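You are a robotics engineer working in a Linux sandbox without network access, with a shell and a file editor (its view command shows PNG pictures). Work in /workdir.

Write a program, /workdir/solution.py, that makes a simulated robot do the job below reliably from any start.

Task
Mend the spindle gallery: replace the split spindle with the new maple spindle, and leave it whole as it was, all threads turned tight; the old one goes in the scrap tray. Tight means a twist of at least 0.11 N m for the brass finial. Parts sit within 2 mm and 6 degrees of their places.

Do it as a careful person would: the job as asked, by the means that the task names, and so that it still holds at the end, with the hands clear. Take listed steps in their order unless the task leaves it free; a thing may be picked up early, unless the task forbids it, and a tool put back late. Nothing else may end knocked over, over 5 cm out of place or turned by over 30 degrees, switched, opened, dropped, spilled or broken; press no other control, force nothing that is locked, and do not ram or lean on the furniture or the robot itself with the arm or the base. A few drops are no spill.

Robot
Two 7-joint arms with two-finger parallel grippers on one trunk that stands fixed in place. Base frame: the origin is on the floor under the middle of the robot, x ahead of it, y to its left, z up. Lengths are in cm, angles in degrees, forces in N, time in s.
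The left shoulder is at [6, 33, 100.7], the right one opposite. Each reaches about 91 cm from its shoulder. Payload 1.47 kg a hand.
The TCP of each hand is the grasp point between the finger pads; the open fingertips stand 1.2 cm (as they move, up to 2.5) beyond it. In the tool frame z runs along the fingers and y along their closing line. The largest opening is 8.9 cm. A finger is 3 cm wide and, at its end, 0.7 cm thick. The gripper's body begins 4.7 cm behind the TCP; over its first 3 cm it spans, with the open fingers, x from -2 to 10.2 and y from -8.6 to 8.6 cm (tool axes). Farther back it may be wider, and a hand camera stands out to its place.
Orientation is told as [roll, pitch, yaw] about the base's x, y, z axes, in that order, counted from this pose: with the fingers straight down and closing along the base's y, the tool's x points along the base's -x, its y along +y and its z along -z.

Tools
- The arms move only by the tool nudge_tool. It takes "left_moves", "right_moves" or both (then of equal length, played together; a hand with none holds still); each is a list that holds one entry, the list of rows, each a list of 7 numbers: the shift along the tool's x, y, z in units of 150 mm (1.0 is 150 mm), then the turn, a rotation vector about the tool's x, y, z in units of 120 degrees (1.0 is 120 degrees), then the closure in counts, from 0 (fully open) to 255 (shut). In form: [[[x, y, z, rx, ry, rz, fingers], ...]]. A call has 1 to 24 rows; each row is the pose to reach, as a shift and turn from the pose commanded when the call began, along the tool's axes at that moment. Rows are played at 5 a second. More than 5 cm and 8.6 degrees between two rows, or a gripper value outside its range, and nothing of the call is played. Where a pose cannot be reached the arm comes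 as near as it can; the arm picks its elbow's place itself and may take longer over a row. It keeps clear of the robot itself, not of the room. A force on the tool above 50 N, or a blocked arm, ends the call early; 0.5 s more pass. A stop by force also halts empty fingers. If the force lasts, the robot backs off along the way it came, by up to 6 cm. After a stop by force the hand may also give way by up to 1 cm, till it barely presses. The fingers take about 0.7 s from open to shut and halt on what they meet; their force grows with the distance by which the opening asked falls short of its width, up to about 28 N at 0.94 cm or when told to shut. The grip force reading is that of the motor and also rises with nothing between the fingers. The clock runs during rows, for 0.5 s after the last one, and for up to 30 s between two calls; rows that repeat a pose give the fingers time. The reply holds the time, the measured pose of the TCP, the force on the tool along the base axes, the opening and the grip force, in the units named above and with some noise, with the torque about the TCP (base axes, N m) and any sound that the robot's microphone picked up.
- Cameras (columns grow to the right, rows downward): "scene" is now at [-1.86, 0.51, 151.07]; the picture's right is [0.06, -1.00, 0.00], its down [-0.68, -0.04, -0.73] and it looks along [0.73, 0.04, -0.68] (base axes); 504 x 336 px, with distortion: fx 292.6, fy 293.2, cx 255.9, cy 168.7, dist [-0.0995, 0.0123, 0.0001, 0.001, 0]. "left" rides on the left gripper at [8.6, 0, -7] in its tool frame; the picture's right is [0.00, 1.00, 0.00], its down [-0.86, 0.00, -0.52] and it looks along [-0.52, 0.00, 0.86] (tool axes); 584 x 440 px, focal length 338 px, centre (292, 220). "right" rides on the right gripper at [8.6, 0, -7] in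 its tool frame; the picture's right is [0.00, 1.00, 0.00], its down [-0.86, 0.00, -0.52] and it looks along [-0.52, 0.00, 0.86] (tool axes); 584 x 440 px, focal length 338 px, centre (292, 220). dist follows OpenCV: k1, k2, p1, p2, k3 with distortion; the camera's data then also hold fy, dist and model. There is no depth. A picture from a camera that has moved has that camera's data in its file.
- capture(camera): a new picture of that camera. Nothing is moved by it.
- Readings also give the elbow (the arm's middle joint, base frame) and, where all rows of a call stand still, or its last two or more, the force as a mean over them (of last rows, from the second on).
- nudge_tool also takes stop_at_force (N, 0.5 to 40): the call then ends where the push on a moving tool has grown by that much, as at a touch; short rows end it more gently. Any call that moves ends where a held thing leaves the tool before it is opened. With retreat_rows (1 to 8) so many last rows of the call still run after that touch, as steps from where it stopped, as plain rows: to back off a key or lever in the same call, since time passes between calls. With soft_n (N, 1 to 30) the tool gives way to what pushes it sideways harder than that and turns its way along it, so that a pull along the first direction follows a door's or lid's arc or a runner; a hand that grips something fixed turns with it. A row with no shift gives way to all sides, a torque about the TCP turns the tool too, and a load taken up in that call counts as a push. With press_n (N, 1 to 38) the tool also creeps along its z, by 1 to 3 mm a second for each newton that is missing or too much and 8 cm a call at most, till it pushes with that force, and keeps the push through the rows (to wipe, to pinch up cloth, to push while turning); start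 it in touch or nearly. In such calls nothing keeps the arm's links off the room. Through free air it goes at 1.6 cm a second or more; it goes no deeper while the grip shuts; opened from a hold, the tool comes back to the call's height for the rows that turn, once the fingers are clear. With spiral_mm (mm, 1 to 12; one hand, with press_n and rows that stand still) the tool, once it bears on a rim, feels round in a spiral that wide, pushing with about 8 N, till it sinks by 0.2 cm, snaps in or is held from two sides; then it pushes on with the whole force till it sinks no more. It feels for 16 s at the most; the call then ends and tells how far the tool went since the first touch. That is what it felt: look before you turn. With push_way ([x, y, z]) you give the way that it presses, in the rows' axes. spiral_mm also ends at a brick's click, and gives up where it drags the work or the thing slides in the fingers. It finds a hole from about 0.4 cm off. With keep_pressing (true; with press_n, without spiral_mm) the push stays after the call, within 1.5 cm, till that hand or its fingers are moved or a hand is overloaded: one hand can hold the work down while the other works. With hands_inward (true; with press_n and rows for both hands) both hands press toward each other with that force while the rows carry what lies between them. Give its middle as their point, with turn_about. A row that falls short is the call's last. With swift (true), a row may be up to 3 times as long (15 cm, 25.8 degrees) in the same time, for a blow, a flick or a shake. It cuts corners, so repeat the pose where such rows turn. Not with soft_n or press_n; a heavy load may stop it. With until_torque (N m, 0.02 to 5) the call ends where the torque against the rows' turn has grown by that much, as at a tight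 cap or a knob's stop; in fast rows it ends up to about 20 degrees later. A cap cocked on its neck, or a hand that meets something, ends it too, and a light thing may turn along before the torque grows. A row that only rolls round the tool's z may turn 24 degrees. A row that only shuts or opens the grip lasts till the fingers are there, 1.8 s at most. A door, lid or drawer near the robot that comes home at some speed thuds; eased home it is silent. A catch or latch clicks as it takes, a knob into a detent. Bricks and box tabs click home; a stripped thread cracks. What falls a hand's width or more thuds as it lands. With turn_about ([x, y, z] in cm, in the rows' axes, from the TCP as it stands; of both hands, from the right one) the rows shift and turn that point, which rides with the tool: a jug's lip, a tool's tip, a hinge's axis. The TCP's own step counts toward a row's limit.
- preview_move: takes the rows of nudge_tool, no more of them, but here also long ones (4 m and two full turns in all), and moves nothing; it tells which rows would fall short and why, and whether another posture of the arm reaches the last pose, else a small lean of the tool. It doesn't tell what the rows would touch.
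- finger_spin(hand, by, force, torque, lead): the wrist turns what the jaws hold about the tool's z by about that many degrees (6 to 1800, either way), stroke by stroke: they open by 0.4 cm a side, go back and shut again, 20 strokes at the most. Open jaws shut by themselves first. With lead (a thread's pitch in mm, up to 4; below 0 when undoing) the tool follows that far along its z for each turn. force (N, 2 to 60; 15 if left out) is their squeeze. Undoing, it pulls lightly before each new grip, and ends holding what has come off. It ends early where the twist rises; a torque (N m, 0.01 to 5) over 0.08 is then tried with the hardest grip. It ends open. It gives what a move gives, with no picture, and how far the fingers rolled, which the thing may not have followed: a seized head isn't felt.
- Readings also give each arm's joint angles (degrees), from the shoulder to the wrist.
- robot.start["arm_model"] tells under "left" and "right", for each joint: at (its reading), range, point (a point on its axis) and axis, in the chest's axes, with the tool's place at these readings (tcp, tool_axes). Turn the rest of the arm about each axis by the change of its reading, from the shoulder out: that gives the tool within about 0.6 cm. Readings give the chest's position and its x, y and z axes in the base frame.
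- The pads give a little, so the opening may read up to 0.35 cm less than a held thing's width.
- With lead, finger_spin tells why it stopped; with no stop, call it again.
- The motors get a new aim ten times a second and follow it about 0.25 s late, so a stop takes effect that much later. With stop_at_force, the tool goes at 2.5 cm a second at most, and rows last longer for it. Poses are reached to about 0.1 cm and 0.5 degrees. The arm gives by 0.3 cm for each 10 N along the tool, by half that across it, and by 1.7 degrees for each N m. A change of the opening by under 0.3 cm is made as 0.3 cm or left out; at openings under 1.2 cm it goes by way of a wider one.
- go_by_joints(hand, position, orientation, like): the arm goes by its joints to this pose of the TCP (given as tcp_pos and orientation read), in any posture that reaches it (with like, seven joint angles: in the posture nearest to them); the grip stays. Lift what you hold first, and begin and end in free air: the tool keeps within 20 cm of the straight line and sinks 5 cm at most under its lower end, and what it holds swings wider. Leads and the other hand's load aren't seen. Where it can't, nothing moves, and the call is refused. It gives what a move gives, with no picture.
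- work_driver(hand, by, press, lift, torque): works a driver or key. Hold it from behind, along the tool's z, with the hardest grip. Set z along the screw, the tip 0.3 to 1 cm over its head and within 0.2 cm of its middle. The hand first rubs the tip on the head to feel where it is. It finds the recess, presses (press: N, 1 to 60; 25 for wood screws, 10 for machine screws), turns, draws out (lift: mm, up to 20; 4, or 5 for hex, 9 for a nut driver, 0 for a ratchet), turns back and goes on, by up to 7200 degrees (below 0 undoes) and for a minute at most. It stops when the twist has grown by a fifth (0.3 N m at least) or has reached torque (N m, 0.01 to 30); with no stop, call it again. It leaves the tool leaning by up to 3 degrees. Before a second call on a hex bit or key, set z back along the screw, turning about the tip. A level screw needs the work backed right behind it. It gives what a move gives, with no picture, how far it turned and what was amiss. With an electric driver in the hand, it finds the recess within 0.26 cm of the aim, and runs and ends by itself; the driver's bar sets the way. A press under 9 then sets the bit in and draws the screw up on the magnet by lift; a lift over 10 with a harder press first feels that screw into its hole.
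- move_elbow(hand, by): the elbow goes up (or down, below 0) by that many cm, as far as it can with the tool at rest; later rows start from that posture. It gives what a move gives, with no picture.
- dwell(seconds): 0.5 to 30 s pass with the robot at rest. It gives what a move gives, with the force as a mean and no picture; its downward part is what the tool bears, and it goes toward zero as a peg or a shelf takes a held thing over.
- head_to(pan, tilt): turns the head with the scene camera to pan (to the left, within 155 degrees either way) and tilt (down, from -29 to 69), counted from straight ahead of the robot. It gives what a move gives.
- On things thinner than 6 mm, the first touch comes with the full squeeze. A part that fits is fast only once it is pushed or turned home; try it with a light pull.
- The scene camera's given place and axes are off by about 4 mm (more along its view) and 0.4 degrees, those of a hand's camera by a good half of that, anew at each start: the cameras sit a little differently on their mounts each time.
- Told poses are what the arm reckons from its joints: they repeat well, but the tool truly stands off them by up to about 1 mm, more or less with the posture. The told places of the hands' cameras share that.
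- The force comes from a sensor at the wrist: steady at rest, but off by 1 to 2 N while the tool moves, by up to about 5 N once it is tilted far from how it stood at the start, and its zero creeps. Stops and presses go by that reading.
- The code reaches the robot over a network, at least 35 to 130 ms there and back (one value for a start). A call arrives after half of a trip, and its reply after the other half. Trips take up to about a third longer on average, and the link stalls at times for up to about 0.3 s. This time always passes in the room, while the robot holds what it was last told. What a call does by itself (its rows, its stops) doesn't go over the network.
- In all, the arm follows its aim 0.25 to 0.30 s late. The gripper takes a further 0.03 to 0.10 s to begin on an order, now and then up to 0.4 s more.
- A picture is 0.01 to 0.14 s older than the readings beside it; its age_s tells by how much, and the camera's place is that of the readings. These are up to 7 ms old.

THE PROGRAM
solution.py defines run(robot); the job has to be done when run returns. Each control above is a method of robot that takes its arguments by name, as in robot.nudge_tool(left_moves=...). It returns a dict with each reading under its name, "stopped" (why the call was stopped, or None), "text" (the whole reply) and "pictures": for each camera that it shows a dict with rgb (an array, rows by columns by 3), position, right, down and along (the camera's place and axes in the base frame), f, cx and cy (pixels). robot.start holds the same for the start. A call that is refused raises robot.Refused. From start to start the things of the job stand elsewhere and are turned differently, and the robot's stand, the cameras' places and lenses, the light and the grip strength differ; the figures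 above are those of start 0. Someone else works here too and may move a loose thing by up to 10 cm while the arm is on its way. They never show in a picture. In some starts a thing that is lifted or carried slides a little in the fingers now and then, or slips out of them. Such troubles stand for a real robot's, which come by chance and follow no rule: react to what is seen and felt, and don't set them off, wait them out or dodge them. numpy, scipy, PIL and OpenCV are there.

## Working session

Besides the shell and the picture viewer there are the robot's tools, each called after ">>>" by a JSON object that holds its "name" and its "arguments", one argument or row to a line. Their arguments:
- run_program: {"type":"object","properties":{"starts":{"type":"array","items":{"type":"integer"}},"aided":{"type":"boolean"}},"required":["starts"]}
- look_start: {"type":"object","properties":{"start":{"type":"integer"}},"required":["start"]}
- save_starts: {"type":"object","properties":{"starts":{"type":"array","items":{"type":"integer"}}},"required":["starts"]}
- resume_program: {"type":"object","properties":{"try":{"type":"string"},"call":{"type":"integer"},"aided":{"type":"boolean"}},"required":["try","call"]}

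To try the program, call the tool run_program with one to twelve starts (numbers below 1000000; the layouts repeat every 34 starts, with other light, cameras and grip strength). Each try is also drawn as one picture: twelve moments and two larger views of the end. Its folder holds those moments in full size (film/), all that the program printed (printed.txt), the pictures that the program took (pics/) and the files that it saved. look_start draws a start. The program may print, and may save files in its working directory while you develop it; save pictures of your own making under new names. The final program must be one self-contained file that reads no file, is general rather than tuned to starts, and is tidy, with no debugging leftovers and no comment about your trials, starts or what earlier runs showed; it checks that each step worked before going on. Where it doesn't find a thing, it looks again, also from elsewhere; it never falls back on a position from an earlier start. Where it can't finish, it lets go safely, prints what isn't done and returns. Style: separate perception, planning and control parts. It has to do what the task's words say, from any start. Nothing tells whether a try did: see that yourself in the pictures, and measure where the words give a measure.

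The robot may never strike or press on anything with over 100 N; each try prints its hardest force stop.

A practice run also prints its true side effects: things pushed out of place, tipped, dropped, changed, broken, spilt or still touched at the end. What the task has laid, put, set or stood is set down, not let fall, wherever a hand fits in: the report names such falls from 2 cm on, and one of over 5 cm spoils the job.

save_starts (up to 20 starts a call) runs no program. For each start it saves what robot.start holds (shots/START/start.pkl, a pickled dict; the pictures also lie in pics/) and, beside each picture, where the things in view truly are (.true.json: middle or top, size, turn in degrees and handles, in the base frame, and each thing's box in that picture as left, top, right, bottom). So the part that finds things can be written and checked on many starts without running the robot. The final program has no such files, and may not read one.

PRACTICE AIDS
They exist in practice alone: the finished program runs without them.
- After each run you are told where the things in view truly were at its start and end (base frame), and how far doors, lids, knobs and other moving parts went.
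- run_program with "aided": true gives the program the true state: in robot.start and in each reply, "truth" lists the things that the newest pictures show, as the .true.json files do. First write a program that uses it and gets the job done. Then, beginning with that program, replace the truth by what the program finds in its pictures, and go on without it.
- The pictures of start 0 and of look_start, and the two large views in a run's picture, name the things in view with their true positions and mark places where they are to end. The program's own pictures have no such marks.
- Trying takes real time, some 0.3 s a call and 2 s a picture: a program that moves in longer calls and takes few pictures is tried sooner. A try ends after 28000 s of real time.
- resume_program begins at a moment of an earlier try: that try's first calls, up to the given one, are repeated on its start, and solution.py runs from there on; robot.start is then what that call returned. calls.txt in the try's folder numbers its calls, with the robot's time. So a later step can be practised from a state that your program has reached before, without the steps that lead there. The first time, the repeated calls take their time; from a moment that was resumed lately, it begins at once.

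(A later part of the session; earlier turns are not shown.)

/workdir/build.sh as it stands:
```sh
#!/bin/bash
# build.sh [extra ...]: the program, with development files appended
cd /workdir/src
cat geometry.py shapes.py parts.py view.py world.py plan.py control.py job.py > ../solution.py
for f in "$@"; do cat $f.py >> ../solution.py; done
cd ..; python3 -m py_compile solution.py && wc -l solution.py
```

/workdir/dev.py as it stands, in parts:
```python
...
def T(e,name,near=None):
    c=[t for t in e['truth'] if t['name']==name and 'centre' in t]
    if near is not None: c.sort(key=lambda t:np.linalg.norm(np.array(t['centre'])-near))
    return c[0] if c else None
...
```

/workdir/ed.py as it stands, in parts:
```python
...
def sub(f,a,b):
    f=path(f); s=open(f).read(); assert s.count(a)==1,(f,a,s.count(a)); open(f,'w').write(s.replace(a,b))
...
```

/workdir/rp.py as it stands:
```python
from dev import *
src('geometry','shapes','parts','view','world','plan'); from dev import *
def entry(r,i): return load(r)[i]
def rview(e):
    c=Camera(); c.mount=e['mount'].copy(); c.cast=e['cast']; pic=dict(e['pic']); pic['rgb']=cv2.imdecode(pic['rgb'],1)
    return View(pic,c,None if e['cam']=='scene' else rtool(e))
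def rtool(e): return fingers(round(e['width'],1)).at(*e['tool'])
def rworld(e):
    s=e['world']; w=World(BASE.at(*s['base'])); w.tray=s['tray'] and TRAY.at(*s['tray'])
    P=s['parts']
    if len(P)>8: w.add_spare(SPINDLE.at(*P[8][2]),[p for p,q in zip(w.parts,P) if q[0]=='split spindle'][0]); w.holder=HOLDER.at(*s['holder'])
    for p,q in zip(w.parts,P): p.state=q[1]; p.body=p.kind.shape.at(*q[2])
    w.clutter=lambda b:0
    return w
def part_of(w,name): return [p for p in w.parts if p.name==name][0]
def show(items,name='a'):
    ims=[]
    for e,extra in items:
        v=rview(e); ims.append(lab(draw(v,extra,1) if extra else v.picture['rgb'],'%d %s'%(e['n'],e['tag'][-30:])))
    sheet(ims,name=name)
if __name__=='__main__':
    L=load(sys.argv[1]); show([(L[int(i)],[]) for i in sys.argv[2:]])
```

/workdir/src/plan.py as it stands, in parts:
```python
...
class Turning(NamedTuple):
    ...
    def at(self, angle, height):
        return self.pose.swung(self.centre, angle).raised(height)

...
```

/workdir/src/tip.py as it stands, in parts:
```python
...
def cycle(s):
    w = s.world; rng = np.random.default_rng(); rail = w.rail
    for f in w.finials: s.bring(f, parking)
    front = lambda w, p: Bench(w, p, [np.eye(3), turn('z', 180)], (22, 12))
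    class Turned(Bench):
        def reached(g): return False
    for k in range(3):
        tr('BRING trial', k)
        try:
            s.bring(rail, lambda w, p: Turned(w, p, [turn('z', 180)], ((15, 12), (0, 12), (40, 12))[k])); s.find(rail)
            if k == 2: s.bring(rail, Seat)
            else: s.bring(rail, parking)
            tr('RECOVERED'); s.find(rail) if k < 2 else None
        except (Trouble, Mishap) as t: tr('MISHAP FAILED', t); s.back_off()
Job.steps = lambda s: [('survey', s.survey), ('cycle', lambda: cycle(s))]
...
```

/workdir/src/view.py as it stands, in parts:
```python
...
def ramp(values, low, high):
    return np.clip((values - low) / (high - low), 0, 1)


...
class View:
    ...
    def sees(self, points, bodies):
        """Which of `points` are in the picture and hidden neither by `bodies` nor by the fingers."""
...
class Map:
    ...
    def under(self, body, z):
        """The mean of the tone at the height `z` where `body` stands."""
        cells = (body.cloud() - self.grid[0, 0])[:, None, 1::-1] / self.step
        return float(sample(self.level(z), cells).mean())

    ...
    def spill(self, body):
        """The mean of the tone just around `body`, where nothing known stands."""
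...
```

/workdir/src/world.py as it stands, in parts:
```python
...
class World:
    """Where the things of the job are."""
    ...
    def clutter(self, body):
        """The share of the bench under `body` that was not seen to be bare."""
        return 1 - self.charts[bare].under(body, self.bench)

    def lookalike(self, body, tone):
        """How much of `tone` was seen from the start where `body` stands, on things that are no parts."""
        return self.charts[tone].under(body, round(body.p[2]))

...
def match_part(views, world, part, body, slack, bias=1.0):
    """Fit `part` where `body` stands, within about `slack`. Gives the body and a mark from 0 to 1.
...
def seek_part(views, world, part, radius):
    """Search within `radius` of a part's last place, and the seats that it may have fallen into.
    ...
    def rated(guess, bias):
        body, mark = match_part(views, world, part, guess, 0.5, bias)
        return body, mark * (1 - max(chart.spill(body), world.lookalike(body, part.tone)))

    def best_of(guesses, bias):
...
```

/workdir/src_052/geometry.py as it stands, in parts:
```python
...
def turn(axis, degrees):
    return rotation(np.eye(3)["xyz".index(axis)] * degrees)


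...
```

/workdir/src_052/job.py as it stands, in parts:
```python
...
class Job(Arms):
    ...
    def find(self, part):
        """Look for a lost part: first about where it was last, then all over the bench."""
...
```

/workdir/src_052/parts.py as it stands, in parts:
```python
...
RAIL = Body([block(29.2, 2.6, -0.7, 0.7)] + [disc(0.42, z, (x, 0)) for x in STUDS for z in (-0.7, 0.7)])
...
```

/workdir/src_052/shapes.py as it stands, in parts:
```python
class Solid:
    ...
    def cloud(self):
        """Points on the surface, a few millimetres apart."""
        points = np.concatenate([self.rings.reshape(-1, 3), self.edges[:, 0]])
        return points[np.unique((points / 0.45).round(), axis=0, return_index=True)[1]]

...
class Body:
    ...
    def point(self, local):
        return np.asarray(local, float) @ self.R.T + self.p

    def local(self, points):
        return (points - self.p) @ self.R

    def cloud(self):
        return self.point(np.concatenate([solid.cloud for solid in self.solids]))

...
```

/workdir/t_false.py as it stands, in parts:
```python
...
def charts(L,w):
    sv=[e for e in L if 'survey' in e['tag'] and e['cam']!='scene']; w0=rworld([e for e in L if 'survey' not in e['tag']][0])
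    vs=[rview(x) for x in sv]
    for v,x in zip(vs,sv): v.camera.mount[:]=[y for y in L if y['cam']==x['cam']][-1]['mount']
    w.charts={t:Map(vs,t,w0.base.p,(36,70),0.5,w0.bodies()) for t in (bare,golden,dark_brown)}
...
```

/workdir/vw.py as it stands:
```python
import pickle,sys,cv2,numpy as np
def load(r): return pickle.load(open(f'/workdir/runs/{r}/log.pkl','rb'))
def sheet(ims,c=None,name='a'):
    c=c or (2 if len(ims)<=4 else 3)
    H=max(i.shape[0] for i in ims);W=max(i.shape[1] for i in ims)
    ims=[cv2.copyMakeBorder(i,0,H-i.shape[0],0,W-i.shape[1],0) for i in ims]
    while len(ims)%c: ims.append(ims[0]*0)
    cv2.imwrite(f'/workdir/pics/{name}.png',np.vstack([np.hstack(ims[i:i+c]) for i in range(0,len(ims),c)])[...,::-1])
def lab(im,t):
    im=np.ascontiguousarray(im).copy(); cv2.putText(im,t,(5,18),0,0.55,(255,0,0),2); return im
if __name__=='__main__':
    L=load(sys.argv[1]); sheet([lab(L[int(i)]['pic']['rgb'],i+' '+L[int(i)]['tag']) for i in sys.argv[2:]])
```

```bash
cd /workdir; cat > /tmp/t1.py <<'E'
from rp import *
from t_false import charts
L=load('054_start239')
idx=[i for i,e in enumerate(L) if 'find' in e['tag']][-2:]
es=[L[i] for i in idx]; w=rworld(es[-1]); charts(L,w); vs=[rview(e) for e in es]
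p=w.rail; print(p.state, w.base.local(p.body.p))
b,m=seek_part(vs,w,p,14); print(m,w.base.local(b.p), w.lookalike(b,golden), w.clutter(b), [ (z,round(w.charts[golden].under(b,z),2)) for z in (80,81,82,83)])
p.state='lost'
b2,m2=seek_part(vs,w,p,14); print(m2,w.base.local(b2.p), w.lookalike(b2,golden))
fb=RAIL.at(w.base.point((50.6,-13.4,2.57)), w.base.R@turn('x',90))
print('false', w.lookalike(fb,golden), match_part(vs,w,p,fb,0.5,0.2)[1], World.clutter(w,fb))
show([(e,[fb]) for e in es])
E
PYTHONPATH=.:$PYTHONPATH python3 /tmp/t1.py; ls -t pics | head -3; grep -n "def sheet" -A12 dev.py
```

```text
loose [39.91 12.03  0.62]
0.5775700683158402 [ 56.48 -13.36   2.56] 0.22495004534721375 0 [(80, 0.07), (81, 0.18), (82, 0.18), (83, 0.22)]
0.8388321 [40.   12.01  0.63] 0.0
false 0.4163026809692383 0.7977196575219245 0.9964315039105713
a.png
b.png
m2.png
```

View /workdir/pics/a.png

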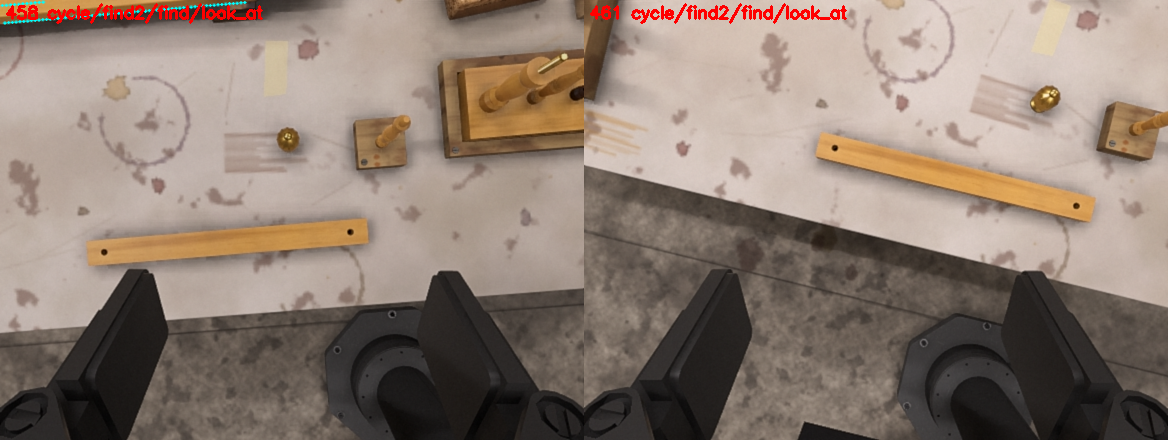

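```bash
cd /workdir; cat > /tmp/e.py <<'E'
from ed import *
sub('world','''        return body, mark * (1 - max(chart.spill(body), world.lookalike(body, part.tone)))
''','''        pictured = np.any([view.sees(body.cloud(), []) for view in views], axis=0).mean()
        return body, mark * ramp(pictured, 0.4, 0.9) * (1 - max(chart.spill(body), world.lookalike(body, part.tone)))
''')
E
cat ed.py; PYTHONPATH=.:$PYTHONPATH python3 /tmp/e.py; cat >> /tmp/t1.py <<'E'
print([v.sees(fb.cloud(),[]).mean() for v in vs], [v.sees(b.cloud(),[]).mean() for v in vs], [v.sees(b2.cloud(),[]).mean() for v in vs])
E
PYTHONPATH=.:$PYTHONPATH python3 /tmp/t1.py; cat t_reseek.py
```

```text
def path(f): return '/workdir/'+f if f.endswith('.py') else '/workdir/src/'+f+'.py'
def sub(f,a,b):
    f=path(f); s=open(f).read(); assert s.count(a)==1,(f,a,s.count(a)); open(f,'w').write(s.replace(a,b))
def between(f,a,b,new):
    f=path(f); s=open(f).read(); i=s.index(a); j=s.index(b,i+1) if b else len(s); open(f,'w').write(s[:i]+new+s[j:])
loose [39.91 12.03  0.62]
0.07586118241422125 [ 47.42 -13.36   1.3 ] 0.324634313583374 0 [(80, 0.3), (81, 0.32), (82, 0.52), (83, 0.5)]
0.8388320721801005 [40.   12.01  0.63] 0.0
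false 0.4163026809692383 0.7977196575219245 0.9964315039105713
[np.float64(0.27531645569620256), np.float64(0.0)] [np.float64(0.5126582278481012), np.float64(0.0)] [np.float64(0.9683544303797469), np.float64(1.0)]
from rp import *
import glob
for d in sorted(sum((glob.glob('runs/'+a+'*') for a in sys.argv[1:]),[])):
    L=load(d[5:]); i=0; k=0
    while i<len(L)-1 and k<5:
        if 'find' in L[i]['tag'] and 'find' in L[i+1]['tag']:
            k+=1; w=rworld(L[i]); p=[p for p in w.parts if p.state=='lost'][0]; t=time.time(); b,m=seek_part([rview(L[i]),rview(L[i+1])],w,p,14)
            tt=T(L[i+1],{'rail':'gallery rail','new spindle':'new maple spindle'}.get(p.name,'brass finial' if 'fin' in p.name else p.name),b.p)
            e=np.linalg.norm(b.p-tt['centre']) if tt else -1; tl=np.degrees(np.arccos(np.clip(b.R[2,2],-1,1)))
            if m<0.68 or e>0.4 or time.time()-t>15: print(d[5:],L[i]['n'],p.name,'%.2f err %.2f tilt %.0f/%s %.0fs'%(m,e,tl,tt and tt['tilt'],time.time()-t))
            while i<len(L) and 'find' in L[i]['tag']: i+=1
        i+=1
```

```bash
cd /workdir; nproc; for d in runs/0[45]*/; do if [ -f $d/log.pkl ]; then n=$(grep -c " seek " $d/trace.txt); echo -n "${d:5:-1}:$n "; fi; done; echo; cat dev.py
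```

```text
2
040_start212:2 040_start213:1 040_start214:1 040_start215:1 040_start216:1 040_start217:1 040_start218:1 040_start219:2 040_start220:2 040_start221:4 040_start224:2 040_start225:5 041_start226:8 041_start227:14 041_start229:3 043_start226:15 043_start229:14 043_start230:8 043_start232:13 044_start226:13 044_start229:11 044_start232:10 044_start233:10 045_start238:2 045_start239:0 045_start240:1 045_start241:1 045_start242:1 045_start243:1 045_start244:1 045_start245:1 045_start246:2 045_start247:2 045_start248:1 045_start249:2 046_start239:2 046_start250:1 046_start251:1 046_start252:2 046_start253:1 046_start254:8 046_start255:2 046_start256:2 046_start257:1 046_start258:1 046_start259:2 046_start260:2 047_start226:4 047_start229:4 047_start230:5 048_start226:0 048_start229:0 048_start230:0 049_start226:9 049_start229:10 049_start230:8 050_start254:4 051_start230:9 051_start238:7 051_start239:6 051_start240:6 053_start305:2 053_start306:2 053_start310:1 053_start311:1 054_start230:13 054_start238:12 054_start239:9 054_start240:13 
import pickle,sys,time,cv2,numpy as np
from vw import *
np.set_printoptions(precision=2,suppress=True,linewidth=170)
def src(*names):
    for n in names: exec(compile(open(f'/workdir/src/{n}.py').read(),n,'exec'),globals())
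def T(e,name,near=None):
    c=[t for t in e['truth'] if t['name']==name and 'centre' in t]
    if near is not None: c.sort(key=lambda t:np.linalg.norm(np.array(t['centre'])-near))
    return c[0] if c else None
def draw(v,bodies,zoom=2,crop=None,others=(),col=(0,255,255)):
    im=v.picture['rgb']; x0,y0,x1,y1=crop or (0,0,im.shape[1],im.shape[0])
    M=np.array([[zoom,0,(0.5-x0)*zoom-0.5],[0,zoom,(0.5-y0)*zoom-0.5]],float)
    out=cv2.warpAffine(np.ascontiguousarray(im),M,(int((x1-x0)*zoom),int((y1-y0)*zoom)),flags=cv2.INTER_CUBIC)
    for k,b in enumerate(bodies):
        e=Edges(v,[b],[*others,*bodies[:k],*bodies[k+1:]])
        for p in v.project(b.point(e.local)):
            q=M@[*p,1]; cv2.circle(out,(int(q[0]*16),int(q[1]*16)),16,col,-1,cv2.LINE_AA,4)
    return out
def around(v,p,r):
    c=v.project(np.array(p,float)); return (int(c[0]-r),int(c[1]-r),int(c[0]+r),int(c[1]+r))
RUNS=['021_start1','021_start2','021_start3']+['022_start%d'%k for k in (0,1,3,4,5,6,7,8,9,10,11,12)]
def tool(e): return np.array(e['tcp_pos']), Rotation.from_euler('xyz',e['orientation'],degrees=True).as_matrix()@FINGERS_DOWN
def mkview(e,cam):
    if e['cam']=='scene': return View(e['pic'],cam)
    return View(e['pic'],cam,fingers(round(e['width'],1)).at(*tool(e)))
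def gallery(G):
    Z=turn('z',90); g=np.array([G[0],G[1],80.0])
    P=lambda x,z: g+Z@[x,0,z]
    return dict(plinth=PLINTH.at(g,Z),base=BASE.at(g,Z),rail=RAIL.at(P(0,10.3),Z),f0=FINIAL.at(P(-12.8,12.6),Z),f1=FINIAL.at(P(12.8,12.6),Z),
      **{'s%d'%k:SPINDLE.at(P(x,6.1),Z) for k,x in enumerate(SOCKETS)},holder=HOLDER.at(g+[-3,23.5,0],Z),spare=SPINDLE.at(g+[-3,23.5,5.1],Z),tray=TRAY.at(g+[-3,-24.5,0]))
```

```bash
cd /workdir; cat > t_true.py <<'E'
from rp import *
from t_false import charts
import multiprocessing as mp, glob
def job(r):
    L=load(r); i=0; k=0; out=[]; ch=None
    while i<len(L)-1 and k<3:
        if 'find' in L[i]['tag'] and 'find' in L[i+1]['tag']:
            w=rworld(L[i]); ps=[p for p in w.parts if p.state=='lost']
            if ps:
                k+=1; p=ps[0]
                if ch is None: charts(L,w); ch=w.charts
                w.charts=ch; vs=[rview(L[i]),rview(L[i+1])]
                b,m=seek_part(vs,w,p,14)
                tt=T(L[i+1],{'rail':'gallery rail','new spindle':'new maple spindle'}.get(p.name,'brass finial' if 'fin' in p.name else p.name),b.p)
                e=np.linalg.norm(b.p-tt['centre']) if tt else -1
                pic=np.any([v.sees(b.cloud(),[]) for v in vs],axis=0).mean()
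                out.append('%s %d %s mark %.2f err %.2f pictured %.2f alike %.2f at %s'%(r,L[i]['n'],p.name,m,e,pic,w.lookalike(b,p.tone),w.base.local(b.p).round()))
            while i<len(L) and 'find' in L[i]['tag']: i+=1
        i+=1
    return out
if __name__=='__main__':
    with mp.Pool(2) as P:
        for o in P.imap(job,[d[5:] for a in sys.argv[1:] for d in sorted(glob.glob('runs/'+a+'*'))]): print(*o,sep='\n',flush=True)
E
OMP_NUM_THREADS=1 timeout 570 python3 t_true.py 040 043 046_start254 046_start255 046_start256
```

```text
040_start212 307 split spindle mark 0.83 err 0.17 pictured 1.00 alike 0.00 at [-24.   3.   1.]
040_start212 397 rail mark 0.93 err 0.19 pictured 1.00 alike 0.00 at [54.  8.  1.]
040_start213 367 split spindle mark 0.86 err 0.17 pictured 1.00 alike 0.00 at [-25.   2.   1.]
040_start214 311 split spindle mark 0.81 err 0.14 pictured 1.00 alike 0.00 at [-24.   3.   1.]
040_start215 323 split spindle mark 0.84 err 0.08 pictured 1.00 alike 0.00 at [-25.   3.   1.]
040_start216 314 split spindle mark 0.81 err 0.17 pictured 1.00 alike 0.00 at [-25.   3.   1.]
040_start217 353 split spindle mark 0.89 err 0.08 pictured 1.00 alike 0.00 at [-26.   3.   1.]
040_start218 379 split spindle mark 0.77 err 0.17 pictured 1.00 alike 0.00 at [-25.   3.   1.]
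040_start219 317 split spindle mark 0.85 err 0.09 pictured 1.00 alike 0.00 at [-25.   3.   1.]
040_start219 680 right finial mark 0.80 err 0.19 pictured 1.00 alike 0.00 at [-22.  16.   2.]
040_start220 311 split spindle mark 0.85 err 0.29 pictured 1.00 alike 0.00 at [-25.   3.   1.]
040_start220 407 rail mark 0.84 err 0.31 pictured 1.00 alike 0.00 at [36. 12.  1.]
040_start221 200 left finial mark 0.80 err 0.19 pictured 1.00 alike 0.00 at [9. 8. 1.]
040_start221 338 rail mark 0.83 err 0.11 pictured 1.00 alike 0.00 at [23. 12.  1.]
040_start221 374 rail mark 0.82 err 0.11 pictured 1.00 alike 0.00 at [25. 12.  1.]
040_start224 348 split spindle mark 0.84 err 0.11 pictured 1.00 alike 0.00 at [-25.   3.   1.]
040_start224 561 left finial mark 0.80 err 0.17 pictured 1.00 alike 0.00 at [28.  7.  2.]
040_start225 363 split spindle mark 0.89 err 0.23 pictured 1.00 alike 0.00 at [ 1. 10.  1.]
040_start225 394 split spindle mark 0.88 err 0.26 pictured 1.00 alike 0.00 at [ 0. 11.  1.]
040_start225 444 split spindle mark 0.84 err 0.30 pictured 1.00 alike 0.00 at [-23.   3.   1.]
043_start226 271 rail mark 0.93 err 0.13 pictured 1.00 alike 0.00 at [4. 6. 1.]
043_start226 411 left finial mark 0.81 err 0.20 pictured 1.00 alike 0.00 at [3. 6. 1.]
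043_start226 454 left finial mark 0.87 err 0.17 pictured 1.00 alike 0.00 at [3. 8. 1.]
043_start229 316 rail mark 0.93 err 0.18 pictured 1.00 alike 0.00 at [3. 6. 1.]
043_start229 433 left finial mark 0.79 err 0.18 pictured 1.00 alike 0.00 at [33.  2.  2.]
043_start229 473 left finial mark 0.85 err 0.13 pictured 1.00 alike 0.00 at [14. 12.  1.]
043_start230 347 rail mark 0.93 err 0.15 pictured 1.00 alike 0.00 at [2. 6. 1.]
043_start230 487 left finial mark 0.77 err 0.19 pictured 1.00 alike 0.00 at [1. 6. 1.]
043_start230 711 split spindle mark 0.80 err 0.02 pictured 1.00 alike 0.00 at [-6.  7.  1.]
043_start232 278 rail mark 0.76 err 0.11 pictured 1.00 alike 0.00 at [1. 6. 1.]
043_start232 442 left finial mark 0.60 err 0.47 pictured 1.00 alike 0.00 at [7. 6. 2.]
043_start232 472 left finial mark 0.71 err 0.09 pictured 1.00 alike 0.00 at [7. 6. 1.]
046_start254 243 rail mark 0.95 err 0.24 pictured 1.00 alike 0.00 at [-2.  9.  1.]
046_start255 243 rail mark 0.86 err 0.12 pictured 1.00 alike 0.00 at [40. 12.  1.]
046_start255 292 split spindle mark 0.87 err 0.09 pictured 1.00 alike 0.00 at [-25.   3.   1.]
046_start256 315 split spindle mark 0.74 err 0.18 pictured 1.00 alike 0.00 at [-25.   3.   1.]
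046_start256 435 rail mark 0.82 err 0.19 pictured 1.00 alike 0.00 at [21. 12.  1.]
```

```bash
cd /workdir; cat > /tmp/e.py <<'E'
from ed import *
sub('tip',"((15, 12), (0, 12), (40, 12))[k])); s.find(rail)","((15, 12), (0, 12), (40, 12))[k])); rail.state = 'lost'; s.find(rail)")
sub('tip',"tr('RECOVERED'); s.find(rail) if k < 2 else None","""tr('RECOVERED')
            if k < 2: rail.state = 'lost'; s.find(rail)""")
E
PYTHONPATH=.:$PYTHONPATH python3 /tmp/e.py; ./build.sh log tip; awk 'length>120' src/{geometry,shapes,parts,view,world,plan,control,job}.py; cat src/plan.py
```

```text
2114 solution.py


# --------------------------------------------------------------------------------------
# Planning
# --------------------------------------------------------------------------------------

SHOULDERS = {"left": np.array([6.0, 33.0, 100.7]), "right": np.array([6.0, -33.0, 100.7])}
WRIST_LENGTH, WRIST_OFFSET, ARM_REACH, WRIST_SWING = 24.68, 7.6, 63.3, 165
LEANS, LEAN_RANGE = (0, 10, 15, 20, 25, 40, 50, 62, -10, -20, -30, -40), (-46, 66)
ASKEW = (0, 20, -20)
ROOMY, NARROW = 0.4, 0.1        # what the fingers keep from other things about a part
HEADROOM = 1.5          # under a load that is carried
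DRAG = 4.0              # how far a part that is hemmed in is drawn along
END_GRIP = 12.0         # how far from its middle the rail is taken to be turned over
PORCH, PORCH_END = 12.0, -19.0      # how far in front of the gallery a load is brought round, and to where


def free_yaw(side, point):
    """The yaw at which the wrist is in the middle of its range."""
    return 180 + bearing(point - SHOULDERS[side])


def nearest_first(point):
    return sorted(SHOULDERS, key=lambda side: np.linalg.norm(point - SHOULDERS[side]))


def stretch(side, pose):
    wrist = pose.p - WRIST_LENGTH * pose.R[:, 2] - SHOULDERS[side]
    along = wrist @ pose.R[:, 2]
    return np.hypot(along, np.linalg.norm(wrist - along * pose.R[:, 2]) - WRIST_OFFSET)


def reachable(side, *poses, spare=0.0):
    return all(stretch(side, pose) <= ARM_REACH - spare and abs(pose.yaw - free_yaw(side, pose.p)) < WRIST_SWING
               and LEAN_RANGE[0] <= pose.lean <= LEAN_RANGE[1] for pose in poses)


def within_reach(side, pose):
    """`pose`, drawn toward the shoulder as far as need be."""
    for _ in range(200):
        if stretch(side, pose) < ARM_REACH:
            break
        pose = pose.shifted(0.25 * unit((SHOULDERS[side] - pose.p) * [1, 1, 0]))
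    return pose


def home(side):
    point = np.array([42, np.copysign(45, SHOULDERS[side][1]), 110])
    return Pose(point, free_yaw(side, point))


def lookout(side, spot):
    """A pose from which the hand's camera looks straight down on `spot`."""
    return within_reach(side, Pose.placing(LENS + 36 * SIGHT, spot, free_yaw(side, spot), -bearing(SIGHT[::-2])))


def in_front(world, pose):
    x, y, _ = world.base.local(pose.p)
    return pose.shifted(world.base.R @ [max(0, PORCH_END - x), max(0, PORCH - y), 0])


def crosses_gallery(world, start, goal):
    points = world.base.local(np.linspace(start.p, goal.p))[:, :2]
    return np.linalg.norm(points[-1] - points[0]) > 3 and (np.abs(points) < [-PORCH_END, PORCH - 3]).all(axis=1).any()


class Room:
    """What a hand and its load have to keep clear of."""

    def __init__(self, world, *without):
        clouds = [(body, body.cloud()) for body in world.bodies(*without)]
        self.things = [(body, cloud, cloud.min(axis=0), cloud.max(axis=0)) for body, cloud in clouds]
        self.bench = world.bench

    def clears(self, body, margin):
        """Whether `body` stays `margin` away from all things."""
        points = body.cloud()
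        for thing, cloud, low, high in self.things:
            if (points.min(axis=0) < high + margin).all() and (points.max(axis=0) > low - margin).all():
                if thing.holds(points[points[:, 2] < high[2] + margin], margin).any() \
                        or body.holds(cloud, margin).any():
                    return False
        return True

    def admits(self, bodies, poses, margin, height):
        """Whether `bodies`, which ride with the tool, keep `margin` from all things and `height` over the bench."""
        moved = [body.riding(pose) for body in bodies for pose in poses]
        return all(body.cloud()[:, 2].min() > self.bench + height and self.clears(body, margin) for body in moved)


def routes(world, side, start, goal, width, hold):
    """Free ways from `start` to `goal`, in level legs that are as low as can be, and then higher ones.

    A load is rather brought round in front of the gallery than over it.
    """
    room, bodies = Room(world), [hand_shape(width), *([hold] if hold else [])]

    def free(one, other, margin):
        poses = [other, *one.steps(other, 1.5, 6)]
        return all(stretch(side, pose) < ARM_REACH + 0.3 for pose in poses) \
            and room.admits(bodies, poses, margin, margin)

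    def leg(one, other, lowest):
        for z in np.arange(lowest, 125):
            first, last = (within_reach(side, pose.at_height(z)) for pose in (one, other))
            if free(first, first, HEADROOM - 0.4) and free(first, last, HEADROOM - 0.4):
                return [first, last]
        return []

    heights, out, back = (start.p[2], goal.p[2]), in_front(world, start), in_front(world, goal)
    direct = [(start, goal, max(heights))]
    around = [(start, out, heights[0]), (out, back, min(heights)), (back, goal, heights[1])]
    for extra in (0, 3, 7, 12):
        for plan in (around, direct) if hold and crosses_gallery(world, start, goal) else (direct, around):
            legs = [leg(one, other, z + extra) for one, other, z in plan]
            way = [start, *(pose for poses in legs for pose in poses), goal]
            if all(legs) and all(free(one, other, 0) for one, other in zip(way[::2], way[1::2])):
                yield way[1:]


def pad_point(lean, depth):
    """The point of the pads that lies `depth` above their lowest corner, and well inside them."""
    sin, cos = abs(np.sin(np.radians(lean))), np.cos(np.radians(lean))
    inset = min(PAD_HALF, depth * (1 - 0.55 * cos) / max(sin, 1e-6))
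    return np.array([np.sign(lean) * (inset - PAD_HALF), 0, TIP - (depth - inset * sin) / cos])


def pinched(body, kind, tool):
    """How `body` lies in the tool's axes once the fingers have shut on it and turned it between them."""
    hold = body.within(tool)
    axis = hold.R[:, kind.axis]
    across = max((k for k in range(3) if k != kind.axis), key=lambda k: abs(hold.R[1, k]))
    R = np.zeros((3, 3))
    R[:, kind.axis], R[1, across] = unit(axis * [1, 0, 1]), np.copysign(1, hold.R[1, across])
    third = 3 - kind.axis - across
    R[:, third] = np.cross(R[:, third - 2], R[:, third - 1])
    along = (PADS - hold.p) @ axis
    return hold.at((hold.p + along * (axis - R[:, kind.axis])) * [1, 0, 1], R)


def following(pose, kind, before, after):
    """`pose`, which was planned about a part that stood as `before`, for the part as `after`."""
    angle = bearing(after.R[:, kind.axis]) - bearing(before.R[:, kind.axis])
    return pose.swung(before.p, 0 if standing(before, kind) else angle).shifted(after.p - before.p)


def thickness(hold):
    return float(np.ptp(hold.cloud()[:, 1]))


def pose_for(hold, kind, target, yaw):
    """The pose near `yaw` in which a part that is held as `hold` comes nearest to `target`."""
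    if kind is RAILS:
        yaw += wrap(bearing(target.R @ hold.R[1]) - 90 - yaw)
    elif not standing(target, kind):
        yaw += wrap(bearing(target.R[:, 2]) - yaw, 180)
    wanted, held = target.R[:, kind.axis] @ Pose(target.p, yaw).R, hold.R[:, kind.axis]
    return Pose.placing(hold.p, target.p, yaw, wrap(bearing(wanted[::-2]) - bearing(held[::-2])))


def rise_over(body, pose):
    """How far the tool has to rise from `pose` for its open fingers to be well above `body`."""
    cloud = body.cloud()
    top = cloud[np.linalg.norm((cloud - pose.p)[:, :2], axis=1) < 6, 2].max(initial=0)
    return max(3.0, top + 1.2 - fingers(3.0).riding(pose).cloud()[:, 2].min())


def yaws_for(world, side, kind, body, askew=(0,)):
    """The yaws that are worth a try at `body`, each with its cost. A lying one may be met `askew`."""
    along, middle = bearing(world.base.R[:, 0]), free_yaw(side, body.p)
    liked = along + 180 * ((side == "left") != (kind is RAILS))
    if standing(body, kind):
        yaws = [(0, along + angle) for angle in range(0, 360, 15)]
    else:
        yaws = [(abs(off) / 8, bearing(body.R[:, kind.axis]) + way + off) for way in (0, 180) for off in askew]
    yaws = [(cost, middle + wrap(yaw - middle)) for cost, yaw in yaws]
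    return [(cost + abs(yaw - liked) / 90, yaw) for cost, yaw in yaws]


class Grasp(NamedTuple):
    """A pose of a hand about a part, and how far its fingers may open there."""
    side: str
    pose: Pose
    opening: float

    def resembles(self, side, pose):
        return side == self.side and np.allclose(pose.R, self.pose.R, atol=0.3) \
            and np.linalg.norm(pose.p - self.pose.p) < 3


def with_room(room, side, pose, hold, margin=NARROW):
    """The grasp at `pose`, if the open fingers can come there from above and leave again."""
    rise = rise_over(hold.riding(pose), pose)
    if reachable(side, pose, pose.raised(rise)):
        for opening in thickness(hold) + np.array([2.0, 1.0, 3.0, 4.5]):
            if room.admits([hand_shape(opening)], [pose, *pose.steps(pose.raised(rise), 1.5, 6)], margin, 0.1):
                return Grasp(side, pose, opening)
    return None


class Turning(NamedTuple):
    """How a finial is turned on its stud: about `centre`, by `span` a stroke, to both sides of `pose`."""
    side: str
    centre: np.ndarray
    pose: Pose
    span: float

    def at(self, angle, height):
        return self.pose.swung(self.centre, angle).raised(height)

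    def about(self, point):
        """The same about the vertical through `point`."""
        shift = (point - self.centre) * [1, 1, 0]
        return self._replace(centre=self.centre + shift, pose=self.pose.shifted(shift))

    def arc(self, start, end, first_height, last_height, pace=20.0):
        """The rows of a stroke. Only a pure roll of the tool may go at the full pace."""
        rows = int(np.ceil(max(abs(end - start) / min(pace, 7.5 if self.pose.lean else pace), 1)))
        return [self.at(*row) for row in np.linspace((start, first_height), (end, last_height), rows + 1)[1:]]


def on_stud(world, finial):
    return standing(finial.body, FINIALS) and np.linalg.norm(finial.body.p - finial.seat.riding(world.base).p) < 1.3


def plan_turning(world, finial):
    centre, along = finial.seat.riding(world.base).p, bearing(world.base.R[:, 0])
    for (lean, span), side in product(((0, 240), (10, 120), (15, 120), (15, 90), (20, 90), (25, 90)),
                                      nearest_first(centre)):
        yaw = free_yaw(side, centre) + wrap(along - free_yaw(side, centre), 15)
        pose = Pose.placing(pad_point(lean, FINIALS.depth), centre, yaw, lean)
        if reachable(side, *(pose.swung(centre, k * span / 2).raised(4.5) for k in (-1, 0, 1)), spare=1.7):
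            return Turning(side, centre, pose, span)
    raise Trouble(f"the {finial.name} is out of reach")


class Goal:
    """Where a part is to be set down: as any of `targets`, the best first."""
    sink = 0.0

    def __init__(self, world, part):
        self.world, self.part = world, part

    def suits(self, side, pose, hold):
        """Whether that hand may set the part down here from `pose`, holding it as `hold`."""
        return True

    def placement(self, room, side, hold):
        """The best target for the part as it is held, with the grasp that it is let go in, or None."""
        kind, options = self.part.kind, []
        for rank, target in enumerate(self.targets):
            for cost, yaw in yaws_for(self.world, side, kind, target):
                pose = pose_for(hold, kind, target, yaw)
                if abs(wrap(pose.yaw - yaw)) < 20 and reachable(side, pose) and self.suits(side, pose, hold) \
                        and (kind is not RAILS or abs((target.R @ hold.R[1])[2]) < 0.1):
                    options.append((cost + rank, target, pose))
        for _, target, pose in sorted(options, key=lambda option: option[0]):
            if not self.sink:       # where the fingers would reach the bench first, the part has a little way to fall
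                lowest = fingers(round(thickness(hold), 1)).riding(pose).cloud()[:, 2].min()
                pose = pose.raised(np.clip(self.world.bench + 0.15 - lowest, 0, 0.7))
            grasp = with_room(room, side, pose, hold)
            if grasp and reachable(side, pose.raised(self.sink + HEADROOM)):
                return target, grasp
        return None


class Bench(Goal):
    """A free place on the bench `near` a spot, for a part with any of the `axes` (both in the gallery's)."""

    def __init__(self, world, part, axes, near=(0, PORCH)):
        super().__init__(world, part)
        self.axes, self.near = axes, near

    def detour(self, body):
        return np.abs(self.world.base.local(body.p)[:2] - self.near).sum()

    @cached_property
    def targets(self):
        world, room, options = self.world, Room(self.world, self.part.body), []
        spots = {self.near, *product(range(-16, 50, 2), (12, 10)), *product(range(33, 50, 4), (2, 6))}
        for R in self.axes:
            lowest = resting(self.part.kind.shape, world.base.R @ R, 0)
            bodies = [lowest.at(lowest.p + world.base.point((*spot, 0))) for spot in spots]
            options += [(self.detour(body) + 30 * world.clutter(body), body) for body in bodies]
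        bodies = (body for _, body in sorted(options, key=lambda option: option[0]) if room.clears(body, 2))
        return list(islice(bodies, 16))

    def reached(self):
        body = self.part.body
        return body.cloud()[:, 2].min() < self.world.bench + 0.4 and any(body.R[2] @ R[2] > 0.99 for R in self.axes) \
            and all(self.detour(body) < self.detour(best) + 6 for best in self.targets[:1])


class Tray(Goal):
    """The scrap tray, in which a spindle is laid as flat as the hand can."""

    @cached_property
    def targets(self):
        tray, found = self.world.tray, []
        for slope, aside, way, end in product((90, 75, 62, 52, 40), (0, 10, -10, 25, -25), (0, 180), (0, 180)):
            R = tray.R @ turn("z", aside + way)
            body = resting(SPINDLE, R @ turn("y", slope) @ turn("x", end), tray.p[2] + TRAY_FLOOR)
            found.append(body.at(body.p + tray.p * [1, 1, 0] - R[:, 0] * 4.4 * (1 - np.sin(np.radians(slope)))))
        return found

    def reached(self):
        return bool((np.abs(self.world.tray.local(self.part.body.cloud())) < [7.5, 4.5, 3]).all())


class Seat(Goal):
    """The part's own place in the gallery."""

    def __init__(self, world, part):
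        super().__init__(world, part)
        self.sink = part.kind.sink
        self.turning = plan_turning(world, part) if part.kind is FINIALS else None

    @property
    def targets(self):
        seat = self.part.seat.riding(self.world.base)
        return [seat, seat.at(seat.p, seat.R @ turn("x", 180))] if self.part.kind is SPINDLES else [seat]

    def suits(self, side, pose, hold):
        if self.turning:
            start = self.turning.pose.yaw + self.turning.span / 2
            return side == self.turning.side and abs(pose.yaw - start) < 7 \
                and abs(pose.lean - self.turning.pose.lean) < 12
        return self.part.kind is not RAILS or np.linalg.norm(hold.p) < 8

    def reached(self):
        body, axis = self.part.body, self.part.kind.axis
        return (self.part.tight or not self.turning) and any(
            np.linalg.norm(body.p - seat.p) < 0.4 and body.R[:, axis] @ seat.R[:, axis] > 0.995
            and body.R[2] @ seat.R[2] > 0.995 for seat in self.targets)


def parking(world, part):
    """On the bench, the way round that the part has in the gallery."""
    return Bench(world, part, [np.eye(3)], part.parking)


def stopovers(world, part):
    """Places to set a part down and take it anew, where no single grasp brings it to its goal."""
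    if part.kind is RAILS:
        fallen = [turn("z", yaw) @ turn("x", roll) for yaw in (0, 180) for roll in (90, 180)]
        return [parking(world, part), Bench(world, part, fallen, (22, PORCH))]
    if part.kind is FINIALS:
        return [parking(world, part), Bench(world, part, [turn("z", yaw) @ LYING for yaw in (0, 180)])]
    return [Bench(world, part, [turn("z", yaw) @ turn("y", slope) for yaw in (0, 180) for slope in slopes])
            for slopes in ((90,), (62, 118))]


def last_resorts(world, part, hold):
    """The bench for a part that is held too awkwardly for anything else, in the ways from which it falls least."""
    axes = sorted((Pose(np.zeros(3), 0, lean).R @ hold.R for lean in LEANS),
                  key=lambda R: resting(part.kind.shape, R, 0).p[2])
    return [Bench(world, part, [R, turn("z", 180) @ R]) for R in axes]


def plan_grasp(world, goal, at_work, failed, margin):
    """The best grasp of the goal's part that has not `failed` twice, or None.

    It keeps `margin` from other things, and can bring the part there even if that sits a little askew in it.
    """
    part, room, others = goal.part, Room(world), Room(world, goal.part.body)
    body, kind, targets = part.body, part.kind, goal.targets
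    axis, cloud, options = body.R[:, kind.axis], body.cloud(), []
    for side in SHOULDERS if targets else ():
        far = sum(np.linalg.norm(point - SHOULDERS[side]) for point in (body.p, targets[0].p)) / 30
        for (cost, yaw), lean in product(yaws_for(world, side, kind, body, ASKEW if kind is SPINDLES else (0,)), LEANS):
            ahead = np.copysign(1, axis @ Pose(body.p, yaw).R[:, 0])
            for rank, along in enumerate([kind.neck] if standing(body, kind) else kind.spots):
                if standing(body, kind):
                    point, depth = body.p + axis * np.sign(axis[2]) * along, kind.depth
                else:
                    point = body.p + axis * ahead * along
                    depth = point[2] - cloud[np.abs((cloud - point) @ axis) < 1, 2].min() - 0.18
                options.append((far + cost + rank / 3 + abs(lean - kind.lean) / 20 + 0.5 * (side != at_work),
                                side, Pose.placing(pad_point(lean, depth), point, yaw, lean)))
    placeable = {}
    for _, side, pose in sorted(options, key=lambda option: option[0]):
        if reachable(side, pose) and sum(grasp.resembles(side, pose) for grasp in failed) < 2:
            hold = pinched(body, kind, pose)
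            if abs(axis @ pose.R[:, 1]) > 0.2 and not others.clears(hold.riding(pose), 0.1):
                continue
            key = (side, *hold.p.round(1), *(hold.R if kind is RAILS else hold.R[:, 2]).round(1).flat)
            if key not in placeable:
                placeable[key] = all(goal.placement(others, side, tilted(hold, angle)) for angle in (-3, 3))
            grasp = placeable[key] and with_room(room, side, pose, hold, margin)
            if grasp and others.admits(map(hand_shape, np.arange(thickness(hold), grasp.opening)), [pose], 0, 0):
                return grasp
    return None


def choose_grasp(world, goals, at_work, failed, margin):
    """A grasp for the first of `goals` that there is one for, or None."""
    return next(filter(None, (plan_grasp(world, goal, at_work, failed, margin) for goal in goals)), None)


def plan_stroke(room, start, shift):
    """A hand, and its first and last pose, with which the shut fingertips go from `start` by `shift`; or None."""
    for side, yaw in product(nearest_first(start), bearing(shift) + np.array([0, 180])):
        middle = free_yaw(side, start)
        first = Pose(start + UP * TIP, middle + wrap(yaw - middle))
        poses = [first.raised(3), first, *first.steps(first.shifted(shift), 1, 1)]
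        if reachable(side, *poses) and room.admits([hand_shape(0.0)], poses, 0.1, 0.1):
            return side, first, poses[-1]
    return None


def plan_drag(world, part):
    """A stroke that presses on a part that is hemmed in and draws it into the open, or None."""
    body, room, cloud = part.body, Room(world, part.body), part.body.cloud()
    top = np.r_[body.p[:2], cloud[np.linalg.norm((cloud - body.p)[:, :2], axis=1) < 1.5, 2].max()]
    for way, lead in product((0, 30, -30, 60, -60, 90, -90, 135, -135, 180), (-1, 0, 1, 1.3)):
        ahead = turn("z", way) @ world.base.R[:, 1]
        x, y, _ = world.base.local(body.p + ahead * DRAG)
        if x > PORCH_END - 6 and y < PORCH + 3 and not room.clears(body, 3) and all(
                room.clears(body.at(body.p + ahead * gone), gone / 3 - 0.2) for gone in np.linspace(1, DRAG, 4)):
            stroke = plan_stroke(room, top + ahead * lead, ahead * DRAG)
            if stroke:
                return stroke
    return None


def plan_tip(world, rail):
    """A stroke that pushes a rail which lies on its side over onto its underside, or None."""
    body, room = rail.body, Room(world, rail.body)
    ahead = -unit(body.R[:, 2] * [1, 1, 0])
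    fallen = body.at(body.p + ahead * 2.5)
    if world.base.local(fallen.p)[1] > PORCH + 4 or not room.clears(fallen, 1):
        return None
    return plan_stroke(room, np.r_[body.p[:2], world.bench + 2.6] - ahead * 2.8, ahead * 3.0)


def plan_flip(world, rail):
    """How a rail that lies upside down is taken by one end, swung through under the hand and laid down the
    other way round. Gives the grasp, the poses of that way and how the rail is held at its end; or None."""
    body, room, length = rail.body, Room(world, rail.body), RAILS.length + END_GRIP
    pivot = pad_point(min(LEANS), 0.52)
    if not all(room.clears(body.at(body.point((along, 0, 0))), 1) for along in (-7, 7)):
        return None
    for side in nearest_first(body.p):
        for _, yaw in sorted(yaws_for(world, side, RAILS, body), reverse=True):     # the swing best goes inward
            ahead = turn("z", yaw)[:, 0]
            first = Pose.placing(pivot, body.p - ahead * END_GRIP, yaw, min(LEANS))
            way = [first.raised(length + 1)]
            for angle in np.radians(np.linspace(0, 87, 16)):
                point = body.p + (1.15 * length * np.sin(angle) - END_GRIP) * ahead + length * np.cos(angle) * UP
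                lean = LEAN_RANGE[1] * min(1, 1.2 * np.cos(angle))
                way += way[-1].steps(Pose.placing(pivot, point, yaw, lean), 3, 7)
            grasp = reachable(side, *way) and with_room(room, side, first, pinched(body, RAILS, first))
            if grasp and room.admits([hand_shape(grasp.opening)], way, 0.5, 0.1):
                return grasp, way, body.at(point - ahead * END_GRIP, body.R @ turn("y", 180)).within(way[-1])
    return None
```

>>> {"name": "run_program", "arguments": {
  "starts": [238,239,230,226],
  "aided": true
}}

```text
start 238: the program ran to its end; ended at 1026 s after 690 calls; force stops 0; side effects: none; picture: runs/055_start238/film.png
truly, at the start (base frame, cm): maple spindle middle [70.0, 19.5, 86.1], turned -90.0 degrees; new maple spindle middle [67.0, 34.5, 85.1], turned -90.0 degrees; maple spindle middle [70.0, 11.0, 86.1], turned -90.0 degrees; maple spindle middle [70.0, 6.7, 86.1], turned -90.0 degrees; maple spindle middle [70.0, 2.5, 86.1], turned -90.0 degrees; gallery rail middle [70.0, 11.0, 90.3], turned -90.0 degrees; brass finial middle [70.0, 23.8, 92.7], turned -90.0 degrees; brass finial middle [70.0, -1.8, 92.7], turned -90.0 degrees; split spindle middle [70.0, 15.2, 86.1], turned -90.0 degrees; scrap tray top [67.0, -13.5, 80.4], turned -90.0 degrees
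truly, at the end (base frame, cm): maple spindle middle [69.9, 19.6, 86.1], turned -90.0 degrees; new maple spindle middle [67.0, 34.5, 85.1], turned -90.0 degrees; maple spindle middle [69.9, 11.1, 86.1], turned -90.0 degrees; maple spindle middle [69.9, 6.8, 86.1], turned -90.0 degrees; maple spindle middle [69.9, 2.6, 86.1], turned -90.0 degrees; gallery rail middle [69.9, 11.1, 90.3], turned -90.0 degrees; brass finial middle [68.0, 44.0, 81.7], turned -105.0 degrees; brass finial middle [57.9, -6.1, 81.7], turned 106.0 degrees; split spindle middle [69.9, 15.3, 86.1], turned -90.0 degrees; scrap tray top [67.0, -13.5, 80.4], turned -90.0 degrees
The gallery is mended, its finials are tight and the split spindle lies in the tray.

start 239: the program ran to its end; ended at 873 s after 631 calls; force stops 0; side effects: none; picture: runs/055_start239/film.png
truly, at the start (base frame, cm): maple spindle middle [65.0, 4.5, 86.1], turned -90.0 degrees; new maple spindle middle [62.0, 19.5, 85.1], turned -90.0 degrees; maple spindle middle [65.0, -4.0, 86.1], turned -90.0 degrees; maple spindle middle [65.0, -8.3, 86.1], turned -90.0 degrees; maple spindle middle [65.0, -12.5, 86.1], turned -90.0 degrees; gallery rail middle [65.0, -4.0, 90.3], turned -90.0 degrees; brass finial middle [65.0, 8.8, 92.7], turned -90.0 degrees; brass finial middle [65.0, -16.8, 92.7], turned -90.0 degrees; split spindle middle [65.0, 0.2, 86.1], turned -90.0 degrees; scrap tray top [62.0, -28.5, 80.4], turned -90.0 degrees; gallery base middle [65.0, -4.0, 86.3], turned -90.0 degrees
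truly, at the end (base frame, cm): maple spindle middle [65.0, 4.5, 86.1], turned -90.0 degrees; new maple spindle middle [62.0, 19.5, 85.1], turned -90.0 degrees; maple spindle middle [65.0, -4.0, 86.1], turned -90.0 degrees; maple spindle middle [65.0, -8.2, 86.1], turned -90.0 degrees; maple spindle middle [65.1, -12.5, 86.1], turned -90.0 degrees; gallery rail middle [65.1, -4.0, 90.3], turned -90.0 degrees; brass finial middle [63.0, 29.1, 81.7], turned -105.0 degrees; brass finial middle [53.1, -20.9, 81.7], turned 46.0 degrees; split spindle middle [65.0, 0.3, 86.1], turned -90.0 degrees; scrap tray top [62.0, -28.5, 80.4], turned -90.0 degrees; scrap tray middle [62.0, -28.5, 81.2], turned -90.0 degrees; lid middle [80.5, -30.5, 99.3], turned -110.0 degrees; end rail middle [60.5, 78.5, 87.4], turned 90.0 degrees
The gallery is mended, its finials are tight and the split spindle lies in the tray.

start 230: the program ran to its end; ended at 1065 s after 716 calls; force stops 0; side effects: none; picture: runs/055_start230/film.png
truly, at the start (base frame, cm): maple spindle middle [70.0, 24.5, 86.1], turned -90.0 degrees; new maple spindle middle [67.0, 39.5, 85.1], turned -90.0 degrees; maple spindle middle [70.0, 16.0, 86.1], turned -90.0 degrees; maple spindle middle [70.0, 11.7, 86.1], turned -90.0 degrees; maple spindle middle [70.0, 7.5, 86.1], turned -90.0 degrees; gallery rail middle [70.0, 16.0, 90.3], turned -90.0 degrees; brass finial middle [70.0, 28.8, 92.7], turned -90.0 degrees; brass finial middle [70.0, 3.2, 92.7], turned -90.0 degrees; split spindle middle [70.0, 20.2, 86.1], turned -90.0 degrees; scrap tray top [67.0, -8.5, 80.4], turned -90.0 degrees; scrap tray middle [67.0, -8.5, 81.2], turned -90.0 degrees
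truly, at the end (base frame, cm): maple spindle middle [69.9, 24.6, 86.1], turned -90.0 degrees; new maple spindle middle [67.0, 39.5, 85.1], turned -90.0 degrees; maple spindle middle [69.9, 16.1, 86.1], turned -90.0 degrees; maple spindle middle [69.9, 11.8, 86.1], turned -90.0 degrees; maple spindle middle [69.9, 7.6, 86.1], turned -90.0 degrees; gallery rail middle [69.9, 16.0, 90.3], turned -90.0 degrees; brass finial middle [68.0, 49.1, 81.7], turned -108.0 degrees; brass finial middle [57.9, -1.1, 81.7], turned 74.0 degrees; split spindle middle [69.9, 20.3, 86.1], turned -90.0 degrees; scrap tray top [67.0, -8.5, 80.4], turned -90.0 degrees
The gallery is mended, its finials are tight and the split spindle lies in the tray.

start 226: the program ran to its end; ended at 878 s after 616 calls; force stops 0; side effects: none; picture: runs/055_start226/film.png
truly, at the start (base frame, cm): maple spindle middle [60.0, 14.5, 86.1], turned -90.0 degrees; new maple spindle middle [57.0, 29.5, 85.1], turned -90.0 degrees; maple spindle middle [60.0, 6.0, 86.1], turned -90.0 degrees; maple spindle middle [60.0, 1.7, 86.1], turned -90.0 degrees; maple spindle middle [60.0, -2.5, 86.1], turned -90.0 degrees; gallery rail middle [60.0, 6.0, 90.3], turned -90.0 degrees; brass finial middle [60.0, 18.8, 92.7], turned -90.0 degrees; brass finial middle [60.0, -6.8, 92.7], turned -90.0 degrees; split spindle middle [60.0, 10.2, 86.1], turned -90.0 degrees; scrap tray top [57.0, -18.5, 80.4], turned -90.0 degrees; gallery base middle [60.0, 6.0, 86.3], turned -90.0 degrees; lid middle [75.5, -20.5, 99.3], turned -110.0 degrees; scrap tray middle [57.0, -18.5, 81.2], turned -90.0 degrees
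truly, at the end (base frame, cm): maple spindle middle [59.9, 14.4, 86.1], turned -90.0 degrees; new maple spindle middle [57.0, 29.5, 85.1], turned -90.0 degrees; maple spindle middle [60.0, 5.9, 86.1], turned -90.0 degrees; maple spindle middle [60.0, 1.7, 86.1], turned -90.0 degrees; maple spindle middle [60.0, -2.6, 86.1], turned -90.0 degrees; gallery rail middle [59.9, 5.9, 90.3], turned -90.0 degrees; brass finial middle [57.9, 38.9, 81.7], turned -104.0 degrees; brass finial middle [48.1, -11.0, 81.7], turned 32.0 degrees; split spindle middle [60.0, 10.2, 86.1], turned -90.0 degrees; scrap tray top [57.0, -18.5, 80.4], turned -90.0 degrees; scrap tray middle [57.0, -18.5, 81.2], turned -90.0 degrees; lid middle [75.5, -20.5, 99.3], turned -110.0 degrees
The gallery is mended, its finials are tight and the split spindle lies in the tray.
```

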